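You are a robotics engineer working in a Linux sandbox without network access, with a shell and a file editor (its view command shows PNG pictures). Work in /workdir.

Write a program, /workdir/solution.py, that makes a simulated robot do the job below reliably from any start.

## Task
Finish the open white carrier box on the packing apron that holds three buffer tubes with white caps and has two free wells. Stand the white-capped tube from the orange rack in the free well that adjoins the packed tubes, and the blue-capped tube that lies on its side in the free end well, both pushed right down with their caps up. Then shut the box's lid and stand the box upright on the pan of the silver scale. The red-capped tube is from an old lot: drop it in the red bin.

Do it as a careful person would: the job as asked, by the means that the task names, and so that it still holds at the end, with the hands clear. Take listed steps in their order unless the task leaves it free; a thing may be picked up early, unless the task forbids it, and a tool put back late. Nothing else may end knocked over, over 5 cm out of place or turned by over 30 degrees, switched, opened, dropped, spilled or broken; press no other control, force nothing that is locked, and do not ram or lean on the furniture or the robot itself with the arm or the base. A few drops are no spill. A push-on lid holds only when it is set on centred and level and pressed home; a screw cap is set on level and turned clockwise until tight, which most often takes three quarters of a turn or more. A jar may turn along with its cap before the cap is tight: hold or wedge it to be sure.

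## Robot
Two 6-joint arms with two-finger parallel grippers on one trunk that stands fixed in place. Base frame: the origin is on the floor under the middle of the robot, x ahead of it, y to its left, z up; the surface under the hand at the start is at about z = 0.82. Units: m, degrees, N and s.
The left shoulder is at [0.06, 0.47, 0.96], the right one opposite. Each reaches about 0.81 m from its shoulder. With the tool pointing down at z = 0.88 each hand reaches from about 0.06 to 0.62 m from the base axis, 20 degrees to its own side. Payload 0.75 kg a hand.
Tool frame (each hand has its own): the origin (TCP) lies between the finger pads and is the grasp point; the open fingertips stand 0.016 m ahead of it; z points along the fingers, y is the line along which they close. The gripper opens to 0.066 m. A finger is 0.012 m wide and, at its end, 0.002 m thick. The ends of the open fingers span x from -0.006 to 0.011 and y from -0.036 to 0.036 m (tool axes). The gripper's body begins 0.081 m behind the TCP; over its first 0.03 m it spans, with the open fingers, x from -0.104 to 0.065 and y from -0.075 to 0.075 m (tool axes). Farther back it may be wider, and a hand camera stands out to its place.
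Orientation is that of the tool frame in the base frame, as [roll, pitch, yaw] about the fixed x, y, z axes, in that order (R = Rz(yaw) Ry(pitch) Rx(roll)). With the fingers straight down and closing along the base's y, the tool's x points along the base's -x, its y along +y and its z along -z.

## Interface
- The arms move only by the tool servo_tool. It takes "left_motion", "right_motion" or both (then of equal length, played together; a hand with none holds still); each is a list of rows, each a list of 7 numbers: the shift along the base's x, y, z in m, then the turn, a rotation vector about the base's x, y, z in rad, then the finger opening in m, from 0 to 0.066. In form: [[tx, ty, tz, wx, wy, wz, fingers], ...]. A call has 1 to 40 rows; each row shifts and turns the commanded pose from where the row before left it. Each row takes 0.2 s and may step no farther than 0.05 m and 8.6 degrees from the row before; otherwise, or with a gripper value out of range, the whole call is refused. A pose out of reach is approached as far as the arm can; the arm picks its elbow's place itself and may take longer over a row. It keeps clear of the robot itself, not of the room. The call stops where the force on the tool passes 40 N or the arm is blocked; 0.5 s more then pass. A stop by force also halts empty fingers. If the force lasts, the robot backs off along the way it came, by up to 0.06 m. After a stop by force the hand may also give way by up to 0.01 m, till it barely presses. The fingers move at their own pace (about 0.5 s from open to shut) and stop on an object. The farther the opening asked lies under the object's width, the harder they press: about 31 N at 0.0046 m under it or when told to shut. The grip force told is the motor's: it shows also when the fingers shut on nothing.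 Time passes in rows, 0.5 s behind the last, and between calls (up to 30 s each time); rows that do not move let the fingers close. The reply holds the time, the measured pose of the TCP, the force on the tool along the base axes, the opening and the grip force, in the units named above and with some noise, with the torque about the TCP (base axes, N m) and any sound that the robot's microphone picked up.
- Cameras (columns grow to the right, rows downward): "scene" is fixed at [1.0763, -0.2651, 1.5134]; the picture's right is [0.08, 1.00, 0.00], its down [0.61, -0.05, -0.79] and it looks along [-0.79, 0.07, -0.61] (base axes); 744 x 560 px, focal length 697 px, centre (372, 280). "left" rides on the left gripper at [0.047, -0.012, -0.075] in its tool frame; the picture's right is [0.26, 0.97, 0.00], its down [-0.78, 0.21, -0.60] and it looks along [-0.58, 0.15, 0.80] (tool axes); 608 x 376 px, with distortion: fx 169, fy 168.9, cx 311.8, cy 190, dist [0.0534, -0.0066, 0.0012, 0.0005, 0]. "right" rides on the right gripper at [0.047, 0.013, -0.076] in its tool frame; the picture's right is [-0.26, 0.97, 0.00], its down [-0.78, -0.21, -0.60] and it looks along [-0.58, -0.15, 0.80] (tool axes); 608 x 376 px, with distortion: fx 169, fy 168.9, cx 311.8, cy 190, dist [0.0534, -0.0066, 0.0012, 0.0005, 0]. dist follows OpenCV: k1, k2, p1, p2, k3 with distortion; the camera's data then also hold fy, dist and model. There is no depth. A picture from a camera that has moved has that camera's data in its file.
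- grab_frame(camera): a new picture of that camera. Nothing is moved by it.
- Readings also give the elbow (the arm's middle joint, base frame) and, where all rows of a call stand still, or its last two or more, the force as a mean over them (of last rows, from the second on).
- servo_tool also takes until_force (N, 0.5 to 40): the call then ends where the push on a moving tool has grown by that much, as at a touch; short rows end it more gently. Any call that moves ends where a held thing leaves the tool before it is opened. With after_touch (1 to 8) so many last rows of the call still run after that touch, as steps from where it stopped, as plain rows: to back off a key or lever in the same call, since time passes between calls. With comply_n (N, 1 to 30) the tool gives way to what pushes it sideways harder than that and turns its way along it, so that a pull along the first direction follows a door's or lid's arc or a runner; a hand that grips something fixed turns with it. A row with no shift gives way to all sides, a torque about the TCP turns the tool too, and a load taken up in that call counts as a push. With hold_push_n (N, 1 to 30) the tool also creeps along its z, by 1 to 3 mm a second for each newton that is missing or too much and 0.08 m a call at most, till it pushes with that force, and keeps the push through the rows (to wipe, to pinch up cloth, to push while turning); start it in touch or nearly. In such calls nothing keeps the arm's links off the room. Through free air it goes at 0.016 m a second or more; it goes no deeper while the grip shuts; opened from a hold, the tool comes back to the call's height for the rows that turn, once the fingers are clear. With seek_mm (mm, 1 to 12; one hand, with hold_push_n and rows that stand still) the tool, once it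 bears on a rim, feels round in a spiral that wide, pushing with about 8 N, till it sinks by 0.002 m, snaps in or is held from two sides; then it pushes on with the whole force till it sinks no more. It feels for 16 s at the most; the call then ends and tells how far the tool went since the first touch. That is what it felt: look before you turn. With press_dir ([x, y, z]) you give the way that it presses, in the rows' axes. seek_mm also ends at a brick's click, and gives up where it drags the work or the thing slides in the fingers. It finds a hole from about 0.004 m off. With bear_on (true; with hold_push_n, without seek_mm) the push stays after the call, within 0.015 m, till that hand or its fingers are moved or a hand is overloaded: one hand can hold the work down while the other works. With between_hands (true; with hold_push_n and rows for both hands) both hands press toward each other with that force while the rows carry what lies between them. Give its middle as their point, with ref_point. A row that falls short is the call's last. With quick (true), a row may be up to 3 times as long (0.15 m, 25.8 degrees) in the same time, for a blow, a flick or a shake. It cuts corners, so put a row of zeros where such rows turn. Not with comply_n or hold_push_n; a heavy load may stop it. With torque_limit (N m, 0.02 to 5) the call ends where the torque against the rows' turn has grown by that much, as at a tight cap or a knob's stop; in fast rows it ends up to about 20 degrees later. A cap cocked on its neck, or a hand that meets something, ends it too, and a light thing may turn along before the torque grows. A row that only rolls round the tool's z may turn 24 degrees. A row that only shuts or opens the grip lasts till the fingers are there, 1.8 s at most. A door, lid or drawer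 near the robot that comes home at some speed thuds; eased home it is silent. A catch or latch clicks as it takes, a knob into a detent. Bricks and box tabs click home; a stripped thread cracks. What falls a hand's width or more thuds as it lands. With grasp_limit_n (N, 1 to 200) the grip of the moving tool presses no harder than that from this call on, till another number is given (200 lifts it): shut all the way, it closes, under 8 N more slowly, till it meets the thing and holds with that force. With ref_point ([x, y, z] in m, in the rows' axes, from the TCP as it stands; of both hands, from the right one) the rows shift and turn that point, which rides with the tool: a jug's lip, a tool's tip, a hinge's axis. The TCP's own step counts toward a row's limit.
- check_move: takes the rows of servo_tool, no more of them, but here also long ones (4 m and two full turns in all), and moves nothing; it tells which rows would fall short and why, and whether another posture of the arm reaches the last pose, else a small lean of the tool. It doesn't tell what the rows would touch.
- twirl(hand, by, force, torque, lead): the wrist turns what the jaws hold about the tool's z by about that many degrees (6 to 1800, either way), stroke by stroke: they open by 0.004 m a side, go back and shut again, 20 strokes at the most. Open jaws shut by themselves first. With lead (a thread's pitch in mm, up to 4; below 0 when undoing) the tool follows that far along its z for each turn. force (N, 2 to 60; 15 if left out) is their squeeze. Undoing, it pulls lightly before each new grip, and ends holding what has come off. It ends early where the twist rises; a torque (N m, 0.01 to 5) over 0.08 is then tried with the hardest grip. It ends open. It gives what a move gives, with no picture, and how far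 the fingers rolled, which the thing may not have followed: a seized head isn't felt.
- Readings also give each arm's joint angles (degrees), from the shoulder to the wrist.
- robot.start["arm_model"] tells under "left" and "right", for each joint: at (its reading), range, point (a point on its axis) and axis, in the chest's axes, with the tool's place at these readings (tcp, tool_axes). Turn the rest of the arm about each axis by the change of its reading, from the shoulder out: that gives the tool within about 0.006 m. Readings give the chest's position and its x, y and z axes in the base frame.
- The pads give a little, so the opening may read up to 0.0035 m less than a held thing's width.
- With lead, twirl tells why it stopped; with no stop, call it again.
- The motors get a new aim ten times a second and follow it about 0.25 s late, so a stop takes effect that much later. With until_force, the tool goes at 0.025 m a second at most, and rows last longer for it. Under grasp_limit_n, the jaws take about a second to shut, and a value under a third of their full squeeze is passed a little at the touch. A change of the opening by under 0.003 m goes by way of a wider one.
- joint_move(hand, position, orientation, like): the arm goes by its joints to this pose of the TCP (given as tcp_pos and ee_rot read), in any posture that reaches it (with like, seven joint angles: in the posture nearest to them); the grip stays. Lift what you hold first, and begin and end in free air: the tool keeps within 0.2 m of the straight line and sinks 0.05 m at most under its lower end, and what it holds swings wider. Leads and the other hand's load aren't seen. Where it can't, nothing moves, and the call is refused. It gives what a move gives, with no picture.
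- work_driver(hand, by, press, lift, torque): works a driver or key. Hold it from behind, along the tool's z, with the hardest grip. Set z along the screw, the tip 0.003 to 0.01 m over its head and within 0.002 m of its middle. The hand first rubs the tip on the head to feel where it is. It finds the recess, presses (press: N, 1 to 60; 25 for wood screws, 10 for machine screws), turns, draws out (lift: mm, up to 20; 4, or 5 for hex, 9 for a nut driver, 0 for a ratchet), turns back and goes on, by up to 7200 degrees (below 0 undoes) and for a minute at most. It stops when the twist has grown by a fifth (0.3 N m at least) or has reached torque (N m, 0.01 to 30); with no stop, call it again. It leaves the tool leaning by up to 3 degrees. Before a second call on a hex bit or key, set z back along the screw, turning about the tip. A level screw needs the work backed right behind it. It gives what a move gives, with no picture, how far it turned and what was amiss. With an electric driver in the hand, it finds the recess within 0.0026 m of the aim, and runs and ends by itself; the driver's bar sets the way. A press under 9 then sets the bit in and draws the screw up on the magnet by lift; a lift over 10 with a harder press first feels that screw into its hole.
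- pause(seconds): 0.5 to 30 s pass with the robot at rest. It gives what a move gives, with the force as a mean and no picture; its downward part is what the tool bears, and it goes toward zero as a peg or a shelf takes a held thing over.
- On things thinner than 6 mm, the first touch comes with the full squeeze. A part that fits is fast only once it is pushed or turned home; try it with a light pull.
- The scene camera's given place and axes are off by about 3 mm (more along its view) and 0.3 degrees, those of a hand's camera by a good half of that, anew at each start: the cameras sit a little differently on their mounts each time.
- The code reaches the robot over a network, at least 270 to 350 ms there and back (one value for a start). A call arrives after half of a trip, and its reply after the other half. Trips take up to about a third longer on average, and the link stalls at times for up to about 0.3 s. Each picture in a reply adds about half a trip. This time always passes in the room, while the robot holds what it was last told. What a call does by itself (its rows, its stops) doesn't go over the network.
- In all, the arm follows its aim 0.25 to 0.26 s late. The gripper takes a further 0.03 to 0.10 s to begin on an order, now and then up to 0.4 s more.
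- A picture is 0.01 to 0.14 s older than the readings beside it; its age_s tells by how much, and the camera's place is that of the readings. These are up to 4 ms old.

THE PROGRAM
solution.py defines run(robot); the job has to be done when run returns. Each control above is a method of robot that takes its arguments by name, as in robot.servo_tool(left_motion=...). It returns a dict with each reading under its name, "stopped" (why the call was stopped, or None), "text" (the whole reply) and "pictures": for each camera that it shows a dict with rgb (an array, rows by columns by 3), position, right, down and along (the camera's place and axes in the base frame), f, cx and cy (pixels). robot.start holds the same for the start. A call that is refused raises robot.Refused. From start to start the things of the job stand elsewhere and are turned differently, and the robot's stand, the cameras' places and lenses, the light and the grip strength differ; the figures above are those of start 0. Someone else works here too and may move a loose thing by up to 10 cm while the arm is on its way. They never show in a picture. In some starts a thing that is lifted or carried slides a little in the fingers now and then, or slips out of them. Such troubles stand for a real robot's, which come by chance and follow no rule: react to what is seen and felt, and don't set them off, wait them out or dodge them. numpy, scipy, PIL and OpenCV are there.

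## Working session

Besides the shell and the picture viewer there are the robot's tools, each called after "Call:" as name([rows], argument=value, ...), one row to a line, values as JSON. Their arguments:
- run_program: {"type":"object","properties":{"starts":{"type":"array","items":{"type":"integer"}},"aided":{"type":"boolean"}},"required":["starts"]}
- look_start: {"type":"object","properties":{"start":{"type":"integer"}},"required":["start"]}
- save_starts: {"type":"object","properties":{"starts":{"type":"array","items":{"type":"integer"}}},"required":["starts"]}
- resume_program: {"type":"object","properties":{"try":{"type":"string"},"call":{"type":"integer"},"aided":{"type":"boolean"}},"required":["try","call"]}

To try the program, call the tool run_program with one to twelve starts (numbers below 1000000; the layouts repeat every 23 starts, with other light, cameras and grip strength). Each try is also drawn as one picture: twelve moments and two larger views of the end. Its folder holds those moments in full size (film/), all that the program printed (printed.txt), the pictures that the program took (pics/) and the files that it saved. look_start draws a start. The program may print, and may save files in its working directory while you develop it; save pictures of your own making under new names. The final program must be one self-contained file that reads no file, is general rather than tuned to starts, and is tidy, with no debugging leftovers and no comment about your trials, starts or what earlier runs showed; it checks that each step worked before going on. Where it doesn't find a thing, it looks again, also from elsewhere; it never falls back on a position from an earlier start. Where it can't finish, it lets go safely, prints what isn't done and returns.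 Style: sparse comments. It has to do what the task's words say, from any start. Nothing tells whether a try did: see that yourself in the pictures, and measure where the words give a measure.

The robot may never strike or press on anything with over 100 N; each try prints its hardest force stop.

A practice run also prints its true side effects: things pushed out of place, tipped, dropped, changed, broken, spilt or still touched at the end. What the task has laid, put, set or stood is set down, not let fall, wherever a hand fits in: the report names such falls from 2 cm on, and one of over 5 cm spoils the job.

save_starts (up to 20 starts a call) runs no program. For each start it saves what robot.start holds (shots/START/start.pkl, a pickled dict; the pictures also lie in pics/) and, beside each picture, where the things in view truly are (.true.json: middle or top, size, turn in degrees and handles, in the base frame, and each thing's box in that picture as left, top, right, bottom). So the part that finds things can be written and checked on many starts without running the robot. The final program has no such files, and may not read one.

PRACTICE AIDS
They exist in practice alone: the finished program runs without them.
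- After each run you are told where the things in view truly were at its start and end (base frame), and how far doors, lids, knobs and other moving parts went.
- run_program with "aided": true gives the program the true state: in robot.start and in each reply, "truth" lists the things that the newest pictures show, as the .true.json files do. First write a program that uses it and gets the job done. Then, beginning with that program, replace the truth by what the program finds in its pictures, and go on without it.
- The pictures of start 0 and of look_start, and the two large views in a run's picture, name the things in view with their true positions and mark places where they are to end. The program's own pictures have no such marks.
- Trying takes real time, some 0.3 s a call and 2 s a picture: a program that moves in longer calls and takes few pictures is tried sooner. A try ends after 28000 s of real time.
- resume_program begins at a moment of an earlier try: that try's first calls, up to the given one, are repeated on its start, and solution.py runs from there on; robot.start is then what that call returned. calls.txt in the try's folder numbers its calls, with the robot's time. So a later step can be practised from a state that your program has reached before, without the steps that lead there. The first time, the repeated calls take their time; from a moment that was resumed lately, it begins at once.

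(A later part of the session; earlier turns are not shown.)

```bash
cd /workdir; cat parts/g_job.py
```

```text
# ---------------------------------------------------------------- the job

GRIP, FINGERTIP, WAIST = np.array([3.3, 0, 11]) * MM, np.array([3.3, 0, 16]) * MM, -0.018 * Z
WELLS = {WHITE_TUBE: -PITCH * Y, BLUE_TUBE: -2 * PITCH * Y}
BESIDE = -0.025 * X  # from its well to where a held tube shows clear of the packed caps
SLIP = spread([0.002, 0.3 * MM, 0.002], [1.5, 6, 0.01])
REGRASP = 5  # the cost of having to set a thing down and take it anew
NUDGED = [standing(0.003, 3)]
# A slanted tube dips a side of its tip into the well and slides home: the tip's offset along the well's diagonal
# and its height over the mouth (mm), and the share of the slant that is left.
ENTRY = [(0.6, -1.5, 1), (-1.6, -3, 0.7), (-0.3, -5, 0)]
# Folding the lid with the fingers astride the box: the front fingertip's x and z in the box's frame (mm),
# the hand's tilt over the box (degrees), the opening (mm), and the steps taken to get there.
FOLD = [(-8.5, 47.5, 0, 25, 0), (-8.5, 46, 32, 25, 3), (-15.5, 49, 32, 25, 1), (-21.5, 49, 32, 25, 1),
        (-21.5, 34, 32, 25, 2)]


class Job(Scout):
    def holder(self, name):
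        return next((arm for arm in self.arms.values() if arm.load == name), None)

    def check_on(self, arm, name, least=0.36, wider=NUDGED):
        """Looks at a thing with a hand's camera; it must be where it was, or else the rack that it stands in."""
        view = self.survey(arm.side, name)
        if not self.see(view, name, least, wider):
            if self.world.parent[name] != RACK:
                raise Lost(name)
            if not self.see(view, RACK, 0.33):
                raise Lost(RACK)

    def confirm(self, name, views, least):
        """A larger thing must be where it was, in a view that should show half of it, or else in the first."""
        views = [view for view in views if self.in_sight(view, name, 0.5)] or views[:1]
        if not any([self.see(view, name, least, [standing(0.005, 3)]) for view in views]):
            raise Lost(name)

    # ------------------------------------------------------------ picking a tube up

    def grasps(self, name):
        """Ways to take a tube: a cost, the lean from its axis if by the cap, the tool's axes, the point gripped."""
        axis = self.world.pose(name).R[:, 2]
        if axis[2] > 0.7:
            return [(0, lean, aligning(Z, axis) @ tool_axes(head, lean), 0 * Z)
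                    for lean, head in product((35, 45, 55), range(-180, 180, 10))]
        by_cap = [(0, lean, tool_axes(heading(-axis), 90 - lean, 180), 0 * Z) for lean in (62, 66, 70, 76, 83)]
        by_waist = [((lean / 40) ** 2 + (skew / 15) ** 2, None, tool_axes(heading(axis) + skew, lean, roll), WAIST)
                    for skew, lean, roll in product((0, 20, -20, 38, -38), range(-45, 46, 15), (0, 180))]
        return by_waist + by_cap * (name in WELLS)

    def onward_cost(self, arm, name, lean):
        """How awkward it will be to deliver a tube that is taken with this lean."""
        if name == RED_TUBE:
            ways = self.ways_to_bin(arm)
        else:
            ways = self.ways_in(arm, name, Pose(GRIP, tool_axes(0, lean).T)) if lean else []
        return min([REGRASP] + [way[0] for way in ways])

    def plan_pick(self, name):
        tube, options = self.world.pose(name), []
        for arm in self.free_arms():
            distance, onward = self.surroundings(arm, [name]), {}
            for (cost, lean, R, point), (opening, cramped) in product(self.grasps(name), ((0.028, 0), (0.02, 1))):
                goal, back = holding(R, tube @ point, GRIP), unit(Z - R[:, 2])
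                cost += cramped + self.cost(arm, goal, distance, finger_points(opening), 0.004, 0.06 * back)
                if cost < np.inf:
                    if lean not in onward:
                        onward[lean] = self.onward_cost(arm, name, lean)
                    options.append((cost + onward[lean], arm, R, point, back, opening))
        return cheapest(options, f"take the {name}", 30)

    def pick(self, name):
        arm, R, point, back, opening = self.plan_pick(name)
        self.park(self.other(arm))
        planned = self.world.pose(name)
        lying = planned.R[2, 2] < 0.7

        def at(way):
            tube = self.world.pose(name)
            turned = about(Z, lying * (heading(tube.R[:, 2]) - heading(planned.R[:, 2])))
            return holding(turned @ R, tube @ point + way * back, GRIP)

        self.travel(arm, at(0.06), 0.045)
        self.check_on(arm, name, 0.22, [level_spread(planned, [0.003, 0.003, 0.2 * MM], [0.2, 0.2, 5])] * int(lying))
        for way in (0.025, 0.009):
            arm.move(at(way), 0.01, opening=opening)
            self.check_on(arm, name, 0.22, ())
        arm.settle(at(0.004 * lying), 1.1 * MM, GRIP)
        if lying:
            arm.move(at(-0.0015), 0.003, free=False)
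        if not 0.006 < arm.grip(0, grasp_limit_n=200) < 0.016:
            arm.grip(opening)
            arm.move(at(0.05), 0.01)
            raise Lost(name)
        held = self.world.between(name, arm.side)[0]
        note('gripped', arm.width, fmt(held.p))
        pinched = Pose(held.p * (1, 0, 1), aligning(held.R[:, 2], held.R[:, 2] * (1, 0, 1)) @ held.R)
        pinched.R = np.c_[np.cross(Y, pinched.R[:, 2]), Y, pinched.R[:, 2]]
        self.world.put(name, pinched, spread([0.001, 0.3 * MM, 0.001], [1, 2.5, 0.01]), arm.side)
        arm.move(arm.tool.shifted((0.025 if lying else 0.035) * Z), 0.007)
        self.see(self.survey(arm.side), name, 0.3, [SLIP])
        note('held', fmt(self.world.value[name].p), angle(self.world.value[name].R[:, 2], -Z))
        return arm

    # ------------------------------------------------------------ standing it in its well

    def over_well(self, name, held, head, height, aside=0.0, slant=0.0):
        """The tool's pose that has the held tube's tip at a height over its well, the cap a little off the lid."""
        R = tool_axes(head, angle(held.R[:, 2], -Z))
        R = aligning(R @ held.R[:, 2], (-0.05 - 0.08 * slant, -0.11 * slant, 1)) @ R
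        return self.world.pose(BOX) @ holding(R, WELLS[name] + aside + height * Z, held @ TIP)

    @staticmethod
    def below_cap(held):
        """How much lower than by its cap a tube is held."""
        return max(-(held.inv @ GRIP)[2] - 0.001, 0)

    def ways_in(self, arm, name, held):
        if self.below_cap(held) > 0.008:
            return []
        distance, tips = self.surroundings(arm, [name]), finger_points(0.016)

        def cost(head):
            places = (0.031, 0 * Z, 0), (0.031, 0 * Z, 1), (0.062, BESIDE, 1)
            return max(self.cost(arm, self.over_well(name, held, head, *place), distance, tips, 0) for place in places)

        return [(cost(head) + (head / 70) ** 2, head) for head in range(-60, 61, 10)]

    def post_watcher(self, arm, postures, target, across):
        """Puts the hand's camera where it sees the target from the side of the other hand's heading."""
        distance = self.surroundings(arm, others=postures, depth=max(NEAR_SIDE, target[0] + 0.08))
        tips, options = finger_points(OPEN), []
        for swing, dip in product((-120, -100, -80, -60, 60, 80, 100, 120), (25, 37, 50)):
            if abs(wrap(across + swing - self.world.pose(BOX).yaw)) < 102:
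                for roll, far in product((180, 135, -135, 90, -90, 0), (0.125, 0.16, 0.2, 0.26)):
                    goal = self.eyeing(arm, target, far, across + swing, dip, roll)
                    cost = ((abs(swing) - 90) / 50) ** 2 + ((dip - 45) / 25) ** 2 + 10 * (far - 0.125)
                    options.append((cost + self.cost(arm, goal, distance, tips, 0.015), goal, swing, dip, roll, far))
        self.travel(arm, cheapest(options, "watch the box")[0], OPEN)
        self.survey(arm.side)

    def track(self, name, sources, slip=0.01):
        """Looks at the box and the held tube; gives the tip's place over its well, and which views show the tube."""
        self.world.blur(BOX, standing(0.3 * MM, 0.3))
        self.world.blur(name, slip * SLIP)
        views = [self.look(source) for source in sources]
        if not any(self.see_together(views, BOX, NUDGED[0])):
            arm, height = self.holder(name), (self.world.pose(name) @ TIP)[2] - BENCH
            arm.move(arm.tool.shifted((HEADROOM - height) * Z), 0.008)
            raise Lost(BOX)
        seen = self.see_together(views, name, 4 * SLIP, 0.08) if slip > 0.1 else [self.see(v, name) for v in views]
        tube = self.world.between(name, BOX)[0]
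        note('tip', fmt(tube @ TIP - WELLS[name]), np.degrees(tube.R[:2, 2]).round(1), 'held', fmt(self.world.value[name].p), TRUTH(self, '', self.world.pose(name) @ (-0.019 * Z)), STATE(self))
        return tube @ TIP - WELLS[name], seen

    def insert(self, arm, name):
        head, = cheapest(self.ways_in(arm, name, self.world.value[name]), f"put the {name} in", 20)
        watcher, diagonal = self.other(arm), (X + Y) * MM

        def at(height, aside=0 * Z, slant=1.0):
            return self.over_well(name, self.world.value[name], head, height, aside, slant)

        self.park(watcher)
        self.travel(arm, at(0.09, BESIDE), clear=0.025)
        self.track(name, [arm.side])
        arm.move(at(0.068, BESIDE), 0.008)
        self.track(name, [arm.side])
        box, sources = self.world.pose(BOX), [arm.side, "scene"]
        with suppress(Unreachable):
            postures = [q for q in (arm.q, arm.joints(at(0.062)), arm.joints(at(0.024, slant=0))) if q is not None]
            self.post_watcher(watcher, postures, box @ (WELLS[name] + 0.052 * Z), box.yaw + head)
            sources = [watcher.side, arm.side]
        for attempt in range(12):
            offset = about(Z, 137 * attempt - 49) @ X * 0.5 * MM * np.sqrt(max(attempt - 1, 0))
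            aim = offset + ENTRY[0][0] * diagonal
            arm.move(at(0.062, BESIDE), 0.008)
            seen = self.track(name, sources, 0.3)[1]
            if not (seen[0] or (any(seen) and attempt > 1)):
                continue
            for height in (0.06, 0.046):
                arm.move(at(height, aim), 0.006)
                self.track(name, sources, 0.02)
            arm.move(at(0.041, aim), 0.005)
            for _ in range(3):
                arm.settle(at(WELL_MOUTH + 0.0045, aim), np.array([0.4, 0.4, 1.2]) * MM, self.world.value[name] @ TIP)
                if np.abs(self.track(name, sources)[0] - aim)[:2].max() < 0.55 * MM:
                    break
            for aside, height, slant in ENTRY:
                arm.move(at(WELL_MOUTH + height * MM, offset + aside * diagonal, slant), 0.0015, free=False)
            if self.track(name, sources)[0][2] < WELL_MOUTH - 0.0015:
                arm.move(at(0.019 + self.below_cap(self.world.value[name]), slant=0), 0.003)
                if (self.world.between(name, BOX)[0] @ TIP)[2] < WELL_MOUTH - 0.004:
                    break
            arm.move(at(0.062), 0.008)
        else:
            raise Failed(f"the {name} does not go into its well")
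        note('IN after', attempt + 1)
        arm.grip(0.0165)
        self.assume_in_well(name)
        arm.move(arm.tool.shifted(0.03 * Z - 0.025 * about(Z, box.yaw + head) @ X), 0.008)

    def assume_in_well(self, name):
        self.world.put(name, Pose(WELLS[name] + WELL_FLOOR * Z - TIP), spread([0.4 * MM, 0.4 * MM, 0.001], 1), BOX)

    def view_box(self, steep):
        box = self.world.pose(BOX)
        view = self.peer(box @ (0.045 * Z), 0.15, BOX, NEAR_SIDE + 0.02, steep=steep, facing=box.yaw)
        if not self.see(view, BOX, 0.35, NUDGED):
            raise Lost(BOX)
        return view

    def seated(self, name):
        """Whether a tube's cap shows in its well, level with the others."""
        view = self.view_box(60)
        top = ring(CAP / 2 * Z, 6.2 * MM, -1, 24, channel=CAPS[name] or GREY)
        found = self.match(view, name, lambda eye: top, spread([0, 0, 0.003], 0))
        tint = view.contrast(found.pose @ (CAP / 2 * Z)[None], 0.012, BLUE, rank=6)[0]
        proud = found.pose.minus(self.world.pose(name))[2]
        note('SEATED', '%.2f tint %.2f proud %.1f' % (found.merit, tint, proud / MM), TRUTH(self, '', self.world.pose(name) @ (-0.019 * Z)), STATE(self))
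        return proud < 0.005 and (tint > 0.12 if CAPS[name] else found.merit > 0.35 and tint < 0.3)

    def pack(self, name):
        self.need(BOX, name)
        if self.world.parent[name] != BOX:
            self.insert(self.holder(name) or self.pick(name), name)
        if not self.seated(name):
            self.press(*self.lid_hand(), WELLS[name] + 0.046 * Z, 0.09)
            if not self.seated(name):
                raise Lost(name)
        self.packed += 1
        self.world.forget(name)

    # ------------------------------------------------------------ shutting the lid

    def astride(self, R, x, z, tilt, opening):
        tilted = about(Y, -tilt)
        middle = np.array([x, 0, z]) + tilted @ X * opening / 2
        return self.world.pose(BOX) @ holding(tilted @ R, middle * MM, FINGERTIP)

    def lid_hand(self):
        """The arm, and its tool's axes in the box's frame, that best gets astride the box."""
        options = []
        for arm in self.free_arms():
            distance, tips = self.surroundings(arm, [BOX, *WELLS]), finger_points(FOLD[0][3] * MM)
            for head, lean in product((90, -90), (0, 12, -12, 24)):
                R = tool_axes(head, lean)
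                ends = [self.astride(R, *key[:4]) for key in (FOLD[0], FOLD[-1])]
                cost = sum(self.cost(arm, goal, distance, tips, 0.003) for goal in ends)
                options.append((cost + (lean / 40) ** 2, arm, R))
        arm, R = cheapest(options, "get at the lid", 20)
        self.park(self.other(arm))
        return arm, R

    def fold(self, arm, R):
        """One finger braces the box's front while the other brings the lid over and tucks it in."""
        self.travel(arm, self.astride(R, -23, 100, 0, 66), OPEN)
        self.check_on(arm, BOX)
        arm.move(self.astride(R, -23, 75, 0, 66))
        self.check_on(arm, BOX)
        arm.move(self.astride(R, -20, 43, 0, 58), 0.008, opening=0.058)
        self.see(self.look(arm.side), BOX, wider=NUDGED)
        arm.move(self.astride(R, -18, 47.5, 0, 44), 0.002, opening=0.044)
        arm.settle(self.astride(R, -18, 47.5, 0, 44), 1.2 * MM, FINGERTIP)
        for opening in (39, 34, 29.5, 25):
            arm.grip(opening * MM)
            FOLDING(self, arm, np.array([4 - opening / 2, 47.5, 0, opening]))
        for before, after in zip(FOLD, FOLD[1:]):
            for key in np.linspace(before[:4], after[:4], after[4] + 1)[1:]:
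                arm.move(self.astride(R, *key), 0.002, opening=key[3] * MM)
                FOLDING(self, arm, key)
        note('folded', self.state.get('heard'))
        arm.move(self.astride(R, -21.5, 58, 32, 25), 0.005)
        arm.move(self.astride(R, -21.5, 76, 0, 50), 0.01, opening=0.05)
        view, pushed = self.look(arm.side), standing(0.007, 5)
        self.gauge_lid(view, (0, 70, 110, 145), pushed)
        if not self.see(view, BOX, 0.3, [pushed]):
            raise Lost(BOX)

    def press(self, arm, R, point, start):
        """Pushes the shut fingertips down from a height to a point in the box's frame."""
        def at(height):
            return self.world.pose(BOX) @ holding(R, point * (1, 1, 0) + height * Z, FINGERTIP)

        self.travel(arm, at(start + 0.015), 0.04, 0.02)
        self.check_on(arm, BOX, 0.3)
        arm.move(at(start + 0.004), 0.005, opening=0.0)
        arm.settle(at(start), 0.001, FINGERTIP)
        arm.move(at(point[2]), 0.002, free=False)
        note('pressed', fmt(self.world.between(arm.side, BOX)[0] @ FINGERTIP), arm.value('ft_force'))
        arm.move(at(start + 0.022), 0.008)

    def gauge_lid(self, view, angles, loose=0.0, favour=0.0):
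        """Takes the lid to stand at that one of the angles which suits a view best; the first may be favoured."""
        merits = [self.match(view, BOX, box_shape(min(self.packed, 4), lid), loose).merit for lid in angles]
        note('LID', np.round(merits, 2), STATE(self))
        merits[0] += favour
        self.lid = angles[np.argmax(merits)]

    def shut(self):
        self.need(BOX)
        for attempt in range(4):
            arm, R = self.lid_hand()
            if self.lid > 45:
                self.fold(arm, R)
            if self.lid <= 45:
                self.press(arm, R, np.array([-4.5, 0, 46]) * MM, 0.058)
                self.gauge_lid(self.view_box(30), (0, 12, 120), favour=0.02 * attempt)
                if self.lid == 0:
                    return
        raise Failed("the lid does not stay shut")

    # ------------------------------------------------------------ standing the box on the scale

    def on_pan(self, held, yaw, height):
        return self.world.pose(SCALE) @ flat(*(PAN + height * Z), yaw) @ held.inv

    def ways_to_pan(self, arm, held):
        distance, tips = self.surroundings(arm, [BOX]), finger_points(0.04)
        return [(self.cost(arm, self.on_pan(held, yaw, 0), distance, tips, 0.003) + (wrap(2 * yaw) / 80) ** 2, yaw)
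                for yaw in (0, 10, -10, 20, -20, 180, 170, -170)]

    def lift_box(self):
        box, options = self.world.pose(BOX), []
        for arm in self.free_arms():
            distance = self.surroundings(arm, [BOX])
            for head, lean, roll in product((90, -90), (0, 15, 25, 35, 45), (0, 180)):
                grasp = holding(tool_axes(head, lean, roll), 0.032 * Z, GRIP)
                back = unit(0.4 * Z - grasp.R[:, 2])
                cost = self.cost(arm, box @ grasp, distance, finger_points(0.04), 0.003, box.R @ back * 0.075)
                if cost < np.inf:
                    onward = min(REGRASP, min(self.ways_to_pan(arm, grasp.inv))[0])
                    options.append((cost + onward + (lean / 60) ** 2, arm, grasp, back))
        arm, grasp, back = cheapest(options, "carry the box", 20)
        self.park(self.other(arm))
        self.travel(arm, self.world.pose(BOX) @ grasp.shifted(0.075 * back), 0.05)
        self.check_on(arm, BOX, 0.3)
        arm.move(self.world.pose(BOX) @ grasp.shifted(0.04 * back), 0.01, opening=0.04)
        self.check_on(arm, BOX, 0.3)
        arm.move(self.world.pose(BOX) @ grasp, 0.006)
        arm.settle(self.world.pose(BOX) @ grasp, 0.001, GRIP)
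        arm.grip(0, grasp_limit_n=20)
        if not 0.016 < arm.grip(0) < 0.026:
            arm.grip(0.05)
            arm.move(arm.tool.shifted(0.06 * Z), 0.01)
            raise Lost(BOX)
        self.world.attach(BOX, arm.side, spread(0.5 * MM, 1))
        arm.move(arm.tool.shifted(0.012 * Z), 0.004)
        return arm

    def put_on_pan(self, arm):
        yaw, = cheapest(self.ways_to_pan(arm, self.world.value[BOX]), "reach the scale", 20)
        self.travel(arm, self.on_pan(self.world.value[BOX], yaw, 0.012), clear=0.012)
        views = [self.look(arm.side), self.look("scene")]
        self.confirm(SCALE, views, 0.33)
        self.see(views[0], BOX, 0.4, [spread(0.002, 4)])
        note('over', STATE(self), self.world.pose(BOX).p)
        for height in (0.004, -0.003):
            arm.move(self.on_pan(self.world.value[BOX], yaw, height), 0.002, free=height > 0)
        arm.grip(0.04)
        self.world.put(BOX, flat(*PAN, yaw), standing(0.002, 2), SCALE)
        arm.move(arm.tool.shifted(0.065 * Z), 0.008)

    def weigh(self):
        self.need(SCALE, BOX)
        if self.world.parent[BOX] != SCALE:
            arm = self.holder(BOX) or self.lift_box()
            self.put_on_pan(arm)
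            if self.see(self.look(arm.side), BOX, 0.4, NUDGED):
                note('WEIGHED', STATE(self), self.world.pose(BOX).p)
                return
        view = self.peer(self.world.pose(BOX) @ (0.03 * Z), 0.17, BOX, steep=55)
        if not self.see(view, BOX, 0.33, [standing(0.006, 6)]):
            raise Lost(BOX)

    # ------------------------------------------------------------ dropping the old tube

    def ways_to_bin(self, arm):
        distance, tips, options = self.surroundings(arm, [BIN, RED_TUBE]), finger_points(0.03), []
        for head, lean, roll in product((90, -90), (0, 15), (0, 180)):
            goal = self.world.pose(BIN) @ holding(tool_axes(head, lean, roll), 0.035 * Z, GRIP)
            awkward = lean / 50 + abs(goal.yaw % 360 - 180) / 360
            options.append((self.cost(arm, goal, distance, tips, 0.003, 0.065 * Z) + awkward, goal))
        return options

    def put_in_bin(self, arm):
        goal, = cheapest(self.ways_to_bin(arm), "reach the bin", 20)
        self.travel(arm, goal.shifted(0.065 * Z), clear=0.025)
        self.confirm(BIN, [self.look(arm.side), self.look("scene")], 0.33)
        arm.move(cheapest(self.ways_to_bin(arm), "reach the bin", 20)[0], 0.01)
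        arm.grip(0.03)
        self.world.put(RED_TUBE, Pose(0.01 * Z, LYING.R), spread(0.02, 20), BIN)
        arm.move(arm.tool.shifted(0.09 * Z), 0.015)

    def discard(self):
        self.need(BIN, RED_TUBE)
        if self.world.parent[RED_TUBE] != BIN:
            arm = self.holder(RED_TUBE) or self.pick(RED_TUBE)
            self.put_in_bin(arm)
            if self.in_bin(self.look(arm.side)):
                return
        if not self.in_bin(self.peer(self.world.pose(BIN).p, 0.24)):
            raise Lost(RED_TUBE)

    def in_bin(self, view):
        """Whether something pale of a tube's size lies on the bin's red floor."""
        self.confirm(BIN, [view], 0.25)
        view.pose = self.world.pose(view.camera)
        at = view.project(self.world.pose(BIN) @ block_points((-0.038, -0.052, 0.008), (0.038, 0.057, 0.0081), 0.002))
        redness = sample(view.channels[RED], at)
        pale = (view.sees(at) & (redness < 0.3 * np.median(redness))).sum()
        note('IN BIN', pale, len(at), view.sees(at).mean(), np.median(redness))
        return pale > 50

    # ------------------------------------------------------------ keeping at it

    def set_down(self, arm):
        """Puts what a hand holds on a free spot that both arms reach."""
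        name, held, options = arm.load, self.world.value[arm.load], []
        distance, tips = self.surroundings(arm, depth=NEAR_SIDE), self.tips(arm, arm.width + 0.016)
        for x, y, yaw, flip in product((0.29, 0.35, 0.41), np.arange(-4, 5) * 0.05, range(0, 360, 45), (0, 180)):
            pose = flat(x, y, 0, yaw) @ SIGNS[name].rest @ Pose(R=about(Z, flip))
            goal = pose @ held.inv
            if goal.R[2, 2] < -0.4 and distance(goal @ tips, 0.0).min() > 0.025:
                awkward = 2 + 2 * pose.R[0] @ (-X if name == BOX else Z) + (y / 0.08) ** 2 + abs(x - 0.36) / 0.1
                options.append((self.cost(arm, goal, distance, tips, 0.025, 0.025 * Z) + awkward, goal, pose))
        goal, pose = cheapest(options, f"set the {name} down", 30)
        self.travel(arm, goal.shifted(0.025 * Z), clear=0.02)
        arm.move(goal, 0.003)
        arm.grip(arm.width + 0.016)
        self.world.put(name, pose, level_spread(pose, [0.004, 0.004, 0.3 * MM], [0.2, 0.2, 5]))
        arm.move(goal.shifted(0.065 * Z), 0.008)

    def free_hands(self):
        for arm in self.arms.values():
            if arm.load:
                self.set_down(arm)

    def achieve(self, step, *args):
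        """Does a step; what is lost on the way is looked for anew, and after other trouble it is taken up afresh."""
        for tries_left in range(6, -1, -1):
            try:
                return step(*args)
            except Failed as trouble:
                note('TROUBLE', repr(trouble), self.robot.n)
                if isinstance(trouble, Lost):
                    self.mislaid(trouble.name)
                else:
                    self.free_hands()
                if not tries_left or isinstance(trouble, Missing):
                    raise

    def mislaid(self, name):
        """A tube that was lost right over its well may have dropped into it."""
        loose = name in WELLS and self.world.parent[name] is None and self.world.knows(BOX)
        if loose and norm((self.world.between(name, BOX)[0] @ TIP - WELLS[name])[:2]) < 0.01:
            self.assume_in_well(name)
        else:
            self.lose(name)


def run(robot):
    job, troubles = Job(RECORD(robot)), (Failed, robot.Refused, np.linalg.LinAlgError)
    carrier_steps = [("stand the white-capped tube in its well", job.pack, WHITE_TUBE),
                     ("stand the blue-capped tube in its well", job.pack, BLUE_TUBE),
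                     ("shut the lid", job.shut), ("stand the box on the scale", job.weigh)]
    with suppress(*troubles):
        job.look_round()
    for steps in (carrier_steps, [("drop the red-capped tube in the bin", job.discard)]):
        try:
            while steps:
                note('STEP', steps[0][0], job.robot.n, job.state['time_s'])
                job.achieve(*steps[0][1:])
                steps.pop(0)
        except troubles as trouble:
            note('FAILED', trouble)
            print(f"Not done ({trouble}): {', '.join(step[0] for step in steps)}.")
            with suppress(*troubles):
                job.free_hands()
    with suppress(*troubles):
        job.park_both()
```

```bash
cd /workdir; grep -n "STEP" runs/055_start169/notes.txt; awk '/STEP shut/,0' runs/055_start169/notes.txt | head -100 | cut -c1-200
```

```text
35:STEP stand the white-capped tube in its well 15 73.0
166:STEP stand the blue-capped tube in its well 71 195.9
269:STEP shut the lid 120 305.5
300:STEP stand the box on the scale 150 369.1
384:STEP drop the red-capped tube in the bin 195 551.4
STEP shut the lid 120 305.5
PLAN get at the lid 0.04 ['left', 'h0 l0']
    route l 0.02 0.004 [0.029 0.033]
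  see 122 l box 0.71/0.70 n167 [1.1 -1.5 1.1 0.3 0.0 0.1]  
  see 124 l box 0.69/0.69 n167 [0.1 -0.2 0.1 0.1 -0.1 0.1]  
  see 126 l box 0.76/0.76 n167 [0.2 0.5 0.7 0.3 -0.0 -0.0]  
    miss l [-1.8 0.0 -10.0] 
    miss l [1.0 0.0 -0.9] 
FOLDING [-15.5  47.5   0.   39. ] [-14.3 -0.2 47.1]  
FOLDING [-13.   47.5   0.   34. ] [-12.3 -0.3 47.4]  
FOLDING [-10.8  47.5   0.   29.5] [-10.3 -0.3 47.6]  
FOLDING [-8.5 47.5  0.  25. ] [-7.9 -0.3 47.7]  
FOLDING [-8.5 47.  10.7 25. ] [-8.6 -0.1 46.9]  
FOLDING [-8.5 46.5 21.3 25. ] [-8.2 0.5 48.9]  
FOLDING [-8.5 46.  32.  25. ] [-6.8 -0.4 47.3]  
FOLDING [-15.5  49.   32.   25. ] [-15.5 1.0 50.0]  
FOLDING [-21.5  49.   32.   25. ] [-22.0 1.5 48.5]  
FOLDING [-21.5  41.5  32.   25. ] [-22.1 1.2 40.9]  
FOLDING [-21.5  34.   32.   25. ] [-18.9 0.2 37.6]  thud
folded thud
LID [0.69 0.37 0.26 0.26] []
  see 142 l box 0.71/0.69 n99 [3.0 -3.1 0.8 -0.9 -0.6 0.0]  
    route l 0 0.004 [0.023 0.022]
  see 144 l box 0.60/0.59 n99 [0.1 0.9 0.4 -0.1 0.1 -0.1]  
    miss l [1.6 -0.7 5.2] 
    miss l [-0.2 0.9 0.2] 
pressed [-3.6 -0.7 52.2] [ 4.8 -6.7 12.9]
PLAN look there 0.07 ['left', '', 0.07]
    route l 0.04 0.005 [0.036 0.045]
  see 150 l box 0.58/0.56 n126 [3.6 0.2 -1.3 0.3 -0.1 -0.1] wide 
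LID [0.58 0.49 0.21] []
STEP stand the box on the scale 150 369.1
PLAN carry the box 0.45 ['right', '', '']
    route l 0 0.018 [0.048 0.095]
    route r 0 0.004 [0.095 0.044]
  see 153 r box 0.26/0.26 n66 [0.6 2.6 0.5 0.1 -0.0 0.3] wide REJECT
TROUBLE Lost('the box is not where it was') 153
PLAN look there 0.36 ['right', '', 0.01]
    route r 0 0.050 [0.091 0.095]
HUNT 155 r box 0.45 (0.471 -0.006 179) | 0.43 (0.406 0.075 1) | 0.38 (0.448 -0.008 180) | 0.36 (0.470 0.006 -180)
PLAN look there 0.18 ['right', '', 0.07]
    route r 0 0.039 [0.095 0.079]
HUNT 157 r box 0.40 (0.459 -0.003 180) | 0.36 (0.438 0.000 179) | 0.34 (0.459 -0.003 -0) | 0.31 (0.476 -0.042 79)
PLAN look there 0.25 ['right', '', 0.07]
    route r 0 0.037 [0.077 0.078]
HUNT 159 r box 0.35 (0.448 0.096 -179) | 0.34 (0.402 0.073 0) | 0.33 (0.443 0.050 179) | 0.29 (0.453 0.085 -180)
PLAN look there 0.27 ['right', '', 0.01]
    route r 0 0.008 [0.079 0.048]
  see 161 r scale 0.54/0.54 n128 [-0.1 2.3 -0.5 -0.0 0.1 0.2]  
HUNT 161 r box 0.31 (0.474 0.188 -177) | 0.30 (0.516 0.198 168) | 0.27 (0.506 0.208 -108) | 0.26 (0.498 0.210 2)
PLAN look there 0.43 ['left', '', 0.07]
    route r 0 0.030 [0.049 0.095]
    route l 0 0.041 [0.095 0.081]
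  see 164 l rack 0.39/0.39 n134 [-2.4 1.4 -2.1 -0.2 0.2 0.3]  REJECT
HUNT 164 l box 0.21 (0.477 0.234 -179) | 0.20 (0.505 0.218 -85) | 0.19 (0.503 0.218 95) | 0.16 (0.458 0.204 91)
PLAN look there 0.34 ['left', '', 0.07]
    route l 0 0.039 [0.081 0.079]
  see 166 l rack 0.32/0.31 n115 [-0.3 -0.9 -2.4 -0.2 0.4 -0.1]  REJECT
HUNT 166 l box 0.28 (0.493 0.238 -180) | 0.24 (0.562 0.214 -82) | 0.22 (0.552 0.214 99) | 0.21 (0.517 0.238 -180)
PLAN look there 0.29 ['left', '', 0.01]
    route l 0 0.047 [0.081 0.095]
  see 168 l rack 0.47/0.46 n134 [-5.6 1.3 -6.8 -0.3 0.3 0.4]  
HUNT 168 l box 0.46 (0.408 0.071 -2) | 0.42 (0.408 0.072 163) | 0.39 (0.436 0.018 -125) | 0.38 (0.439 0.107 69)
PLAN look there 0.32 ['left', '', 0.01]
    route l 0 0.031 [0.095 0.095]
  see 170 l rack 0.67/0.66 n134 [0.4 0.4 -0.2 -0.1 0.3 -0.1]  
HUNT 170 l box 0.55 (0.403 0.073 -180) | 0.51 (0.402 0.072 -0) | 0.48 (0.403 0.072 -0) | 0.29 (0.426 0.073 -180)
PLAN look there 0.25 ['left', '', 0.01]
    route l 0 0.055 [0.095 0.095]
  see 172 l rack 0.44/0.44 n134 [0.2 -0.3 -0.5 -0.1 0.2 -0.0]  
HUNT 172 l box 0.20 (0.522 0.203 -90) | 0.19 (0.522 0.203 90) | 0.16 (0.510 0.100 -125) | 0.16 (0.490 0.051 146)
PLAN look there 0.33 ['right', '', 0.01]
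    route l 0 0.055 [0.095 0.095]
    route r 0 0.043 [0.095 0.095]
  see 175 r scale 0.42/0.39 n128 [-4.4 4.5 -2.7 0.5 0.5 0.2]  
HUNT 175 r box 0.39 (0.438 -0.092 -67) | 0.35 (0.423 -0.058 175) | 0.26 (0.437 -0.067 -111) | 0.25 (0.428 -0.065 24)
PLAN look there 0.26 ['right', '', 0.07]
    route r 0 0.022 [0.079 0.062]
  see 177 r rack 0.58/0.57 n86 [-0.4 1.5 2.9 0.2 -0.0 0.1]  
HUNT 177 r box 0.30 (0.476 -0.077 98) | 0.30 (0.476 -0.077 -82) | 0.29 (0.445 -0.039 -180) | 0.28 (0.471 -0.055 -83)
PLAN look there 0.06 ['right', '', 0.07]
    route r 0 0.022 [0.065 0.062]
HUNT 179 r box 0.39 (0.464 -0.065 91) | 0.38 (0.458 -0.043 -89) | 0.33 (0.435 -0.026 178) | 0.31 (0.448 -0.065 91)
PLAN look there 0.20 ['right', '', 0.01]
    route r 0 0.035 [0.079 0.08 ]
  see 181 r rack 0.51/0.51 n133 [-0.5 0.3 0.4 -0.1 -0.0 0.0]  
HUNT 181 r box 0.42 (0.530 0.124 147) | 0.34 (0.563 0.136 -33) | 0.32 (0.558 0.127 147) | 0.29 (0.475 -0.077 179)
PLAN look there 0.50 ['left', '', 0.07]
    route r 0 0.052 [0.083 0.095]
    route l 0 0.019 [0.095 0.059]
  see 184 l rack 0.46/0.46 n133 [0.8 -0.4 0.0 -0.2 0.1 -0.1]  
HUNT 184 l box 0.15 (0.505 0.087 64) | 0.15 (0.566 0.157 168) | 0.14 (0.568 0.157 -154) | 0.13 (0.514 0.165 114)
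PLAN look there 1203807023.22 ['left', '', 0.07]
PLAN look there 0.50 ['left', '', 0.01]
    route l 0 0.055 [0.081 0.095]
  see 186 l rack 0.39/0.38 n134 [1.6 -2.4 -1.9 -0.2 -0.0 -0.2]  REJECT
HUNT 186 l box 0.61 (0.403 0.067 180) | 0.49 (0.402 0.068 -0) | 0.39 (0.398 0.075 -179) | 0.36 (0.378 0.087 128)
PLAN look there 0.53 ['left', '', 0.01]
    route l 0 0.055 [0.095 0.095]
  see 188 l rack 0.23/0.23 n109 [0.8 -2.5 -2.3 -0.1 0.1 -0.2]  REJECT
```

```bash
cd /workdir; cat tools/mont.py; cat tools/s.sh; cat tools/rec.py; cat t5.py; cat exp0.py; cat build.sh
```

```text
import sys, cv2, numpy as np
def mont(ims, cols, out=None):
    h=max(i.shape[0] for i in ims); w=max(i.shape[1] for i in ims)
    rows=(len(ims)+cols-1)//cols
    M=np.zeros((rows*h,cols*w,3),np.uint8)
    for k,i in enumerate(ims):
        M[k//cols*h:k//cols*h+i.shape[0],k%cols*w:k%cols*w+i.shape[1]]=i
    if out: cv2.imwrite(out,M)
    return M
def lab(im,t,c=(0,255,255)):
    im=im.copy(); cv2.putText(im,str(t),(3,14),0,0.5,(0,0,0),3); cv2.putText(im,str(t),(3,14),0,0.5,c,1); return im
#!/bin/bash
# one-line-per-event summary of runs
for d in runs/$1*; do echo "== ${d#runs/}: $(grep -a "TROUBLE\|FAILED\|STOPPED\|^IN \|SEATED\|^LID\|pressed\|^held" $d/notes.txt | sed 's/ \[(.*//; s/^held \[[^]]*\] \(..\).*/h\1/; s/^pressed \[[^ ]* [^ ]* \([^]]*\)\].*/p\1/; s/IN after /in/; s/SEATED /S/; s/IN BIN \([0-9]*\).*/bin\1/' | cut -c1-90 | paste -sd';')"; done
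import pickle, numpy as np
np.set_printoptions(suppress=True,linewidth=170,precision=4)
class Rec:
    def __init__(s,robot):
        s._r=robot; s.start=robot.start; s.Refused=robot.Refused; s.truth=robot.start.get('truth')
        s.f=open('log.pkl','wb'); s.put(('start',{},robot.start)); s.n=0
    def put(s,x): pickle.dump(x,s.f); s.f.flush()
    def __getattr__(s,n):
        def f(**kw):
            r=getattr(s._r,n)(**kw); s.put((n,kw,r)); s.n+=1
            if r.get('truth'): s.truth=r['truth']
            return r
        return f
def load(run):
    f=open(run+'/log.pkl','rb'); out=[]
    while True:
        try: out.append(pickle.load(f))
        except EOFError: return out
_log=[]
def note(*a):
    if not _log: _log.append(open('notes.txt','w'))
    print(*a,file=_log[0],flush=True)
exec(open('tools/env.py').read())
from tab import things
cv2.setNumThreads(1)
def nop(*a): pass
TRACE=HUNT=PLAN=MISS=ROUTE=STOP=note=nop
import os; SHOW=os.environ.get('SHOW'); IMS=[]
class Fake:
    def __init__(s,i): s.start=start(i)
def truths(i):
    T=things(i); by=[t['top'] for t in T if t['name']=='check scale pan'][0][1]+.26
    b=[t for t in T if t['name']=='reject bin'][0]
    return {RACK:flat(.6453,by-.2448,BENCH,86),BIN:flat(*b['centre'][:2],BENCH,b['yaw']),SCALE:flat(.35,by-.26,BENCH,0),SPARE:flat(.55,by-.08,.826,0),BOX:flat(.4,by,BENCH,0),
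      BLUE_TUBE:Pose((.433,by-.172,.8265),tool_axes(-90,92)),RED_TUBE:Pose((.549,by-.415,.83),tool_axes(-11,92))}
def judge(job,v,name,TR):
    for n in TR: job.world.forget(n)
    for n in TR:
        if n==name: break
        job.world.put(n,TR[n],spread(.001,1))
    t=time.time(); F=job.candidates(v,name); t=time.time()-t; true=TR[name]; ax=2 if name in CAPS else 0
    ok=[norm((f.pose.p-true.p)[:2])<.018 and (angle(f.pose.R[:,ax],true.R[:,ax])<25 or name in(RACK,BIN,SPARE) and angle(f.pose.R[:,ax],true.R[:,ax])>160) for f in F]
    wrong=[f for f in F if norm((f.pose@SIGNS[name].spot-true@SIGNS[name].spot)[:2])>.03 and norm((f.pose.p-true.p)[:2])>.04]
    if SHOW:
        im=bgr(v).copy(); sh=job.bare_shape(name); im[v.free==0]//=2; im[v.free==0,0]+=60
        for f,c in list(zip(F,((0,200,0),(255,0,0),(0,0,255))))[::-1]:
            for u in in_picture(v,f.pose,sh(f.pose.inv@v.pose.p))[1]: cv2.circle(im,tuple(np.round(u*16).astype(int)),12,c,-1,cv2.LINE_AA,4)
        IMS.append(lab(im,' '.join('%.2f'%f.merit for f in F[:3])))
    r=ok.index(True) if any(ok) else -1
    return '| %s %d %.2f/%.2f'%(name[:3],r,F[r].merit if r>=0 else 0,wrong[0].merit if wrong else 0)
if __name__=='__main__':
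  names=[n for n in THINGS if n.split()[0].split('-')[0] in sys.argv[1].split(',')]
  HN=[n for n in THINGS if n.split()[0].split('-')[0] in os.environ.get('HN',sys.argv[1]).split(',')]
  for a in sys.argv[2:]:
    if a[0]=='r': print()
    if a.startswith('runs'):
        i=int(a.split('start')[1]); job=Scout(Fake(i%23)); TR=truths(i%23); L=load(a); f=open(a+'/hunts.pkl','rb'); done=set()
        while True:
            try: k,cam,name,P,free=pickle.load(f)
            except EOFError: break
            if k in done or name not in HN or L[k][0]!='grab_frame' or cam.split()[0] not in L[k][2]['pictures']: continue
            done.add(k); v=View(L[k][2]['pictures'][cam.split()[0]]); v.pose=Pose(*P); v.camera=cam; v.free=np.unpackbits(free)[:v.free.size].reshape(v.free.shape)
            print(i,k,cam[0],*[judge(job,v,n,TR)+'%s'%('*' if v.sees(v.project(TR[n]@SIGNS[n].spot)) else ' ') for n in names],end='  ',flush=True)
    else:
        i=int(a); job=Scout(Fake(i)); v=job.look('scene',job.robot.start['pictures']['scene'])
        print('%2d'%i,*[judge(job,v,n,truths(i)) for n in names],flush=True)
  if SHOW: mont([cv2.resize(i,(620,int(620*i.shape[0]/i.shape[1]))) for i in IMS],3,'v/a.png')

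#!/bin/bash
cd /workdir; cat parts/*.py tools/tracing.py "$1" > solution.py; python -c "import ast;ast.parse(open('solution.py').read())"
```

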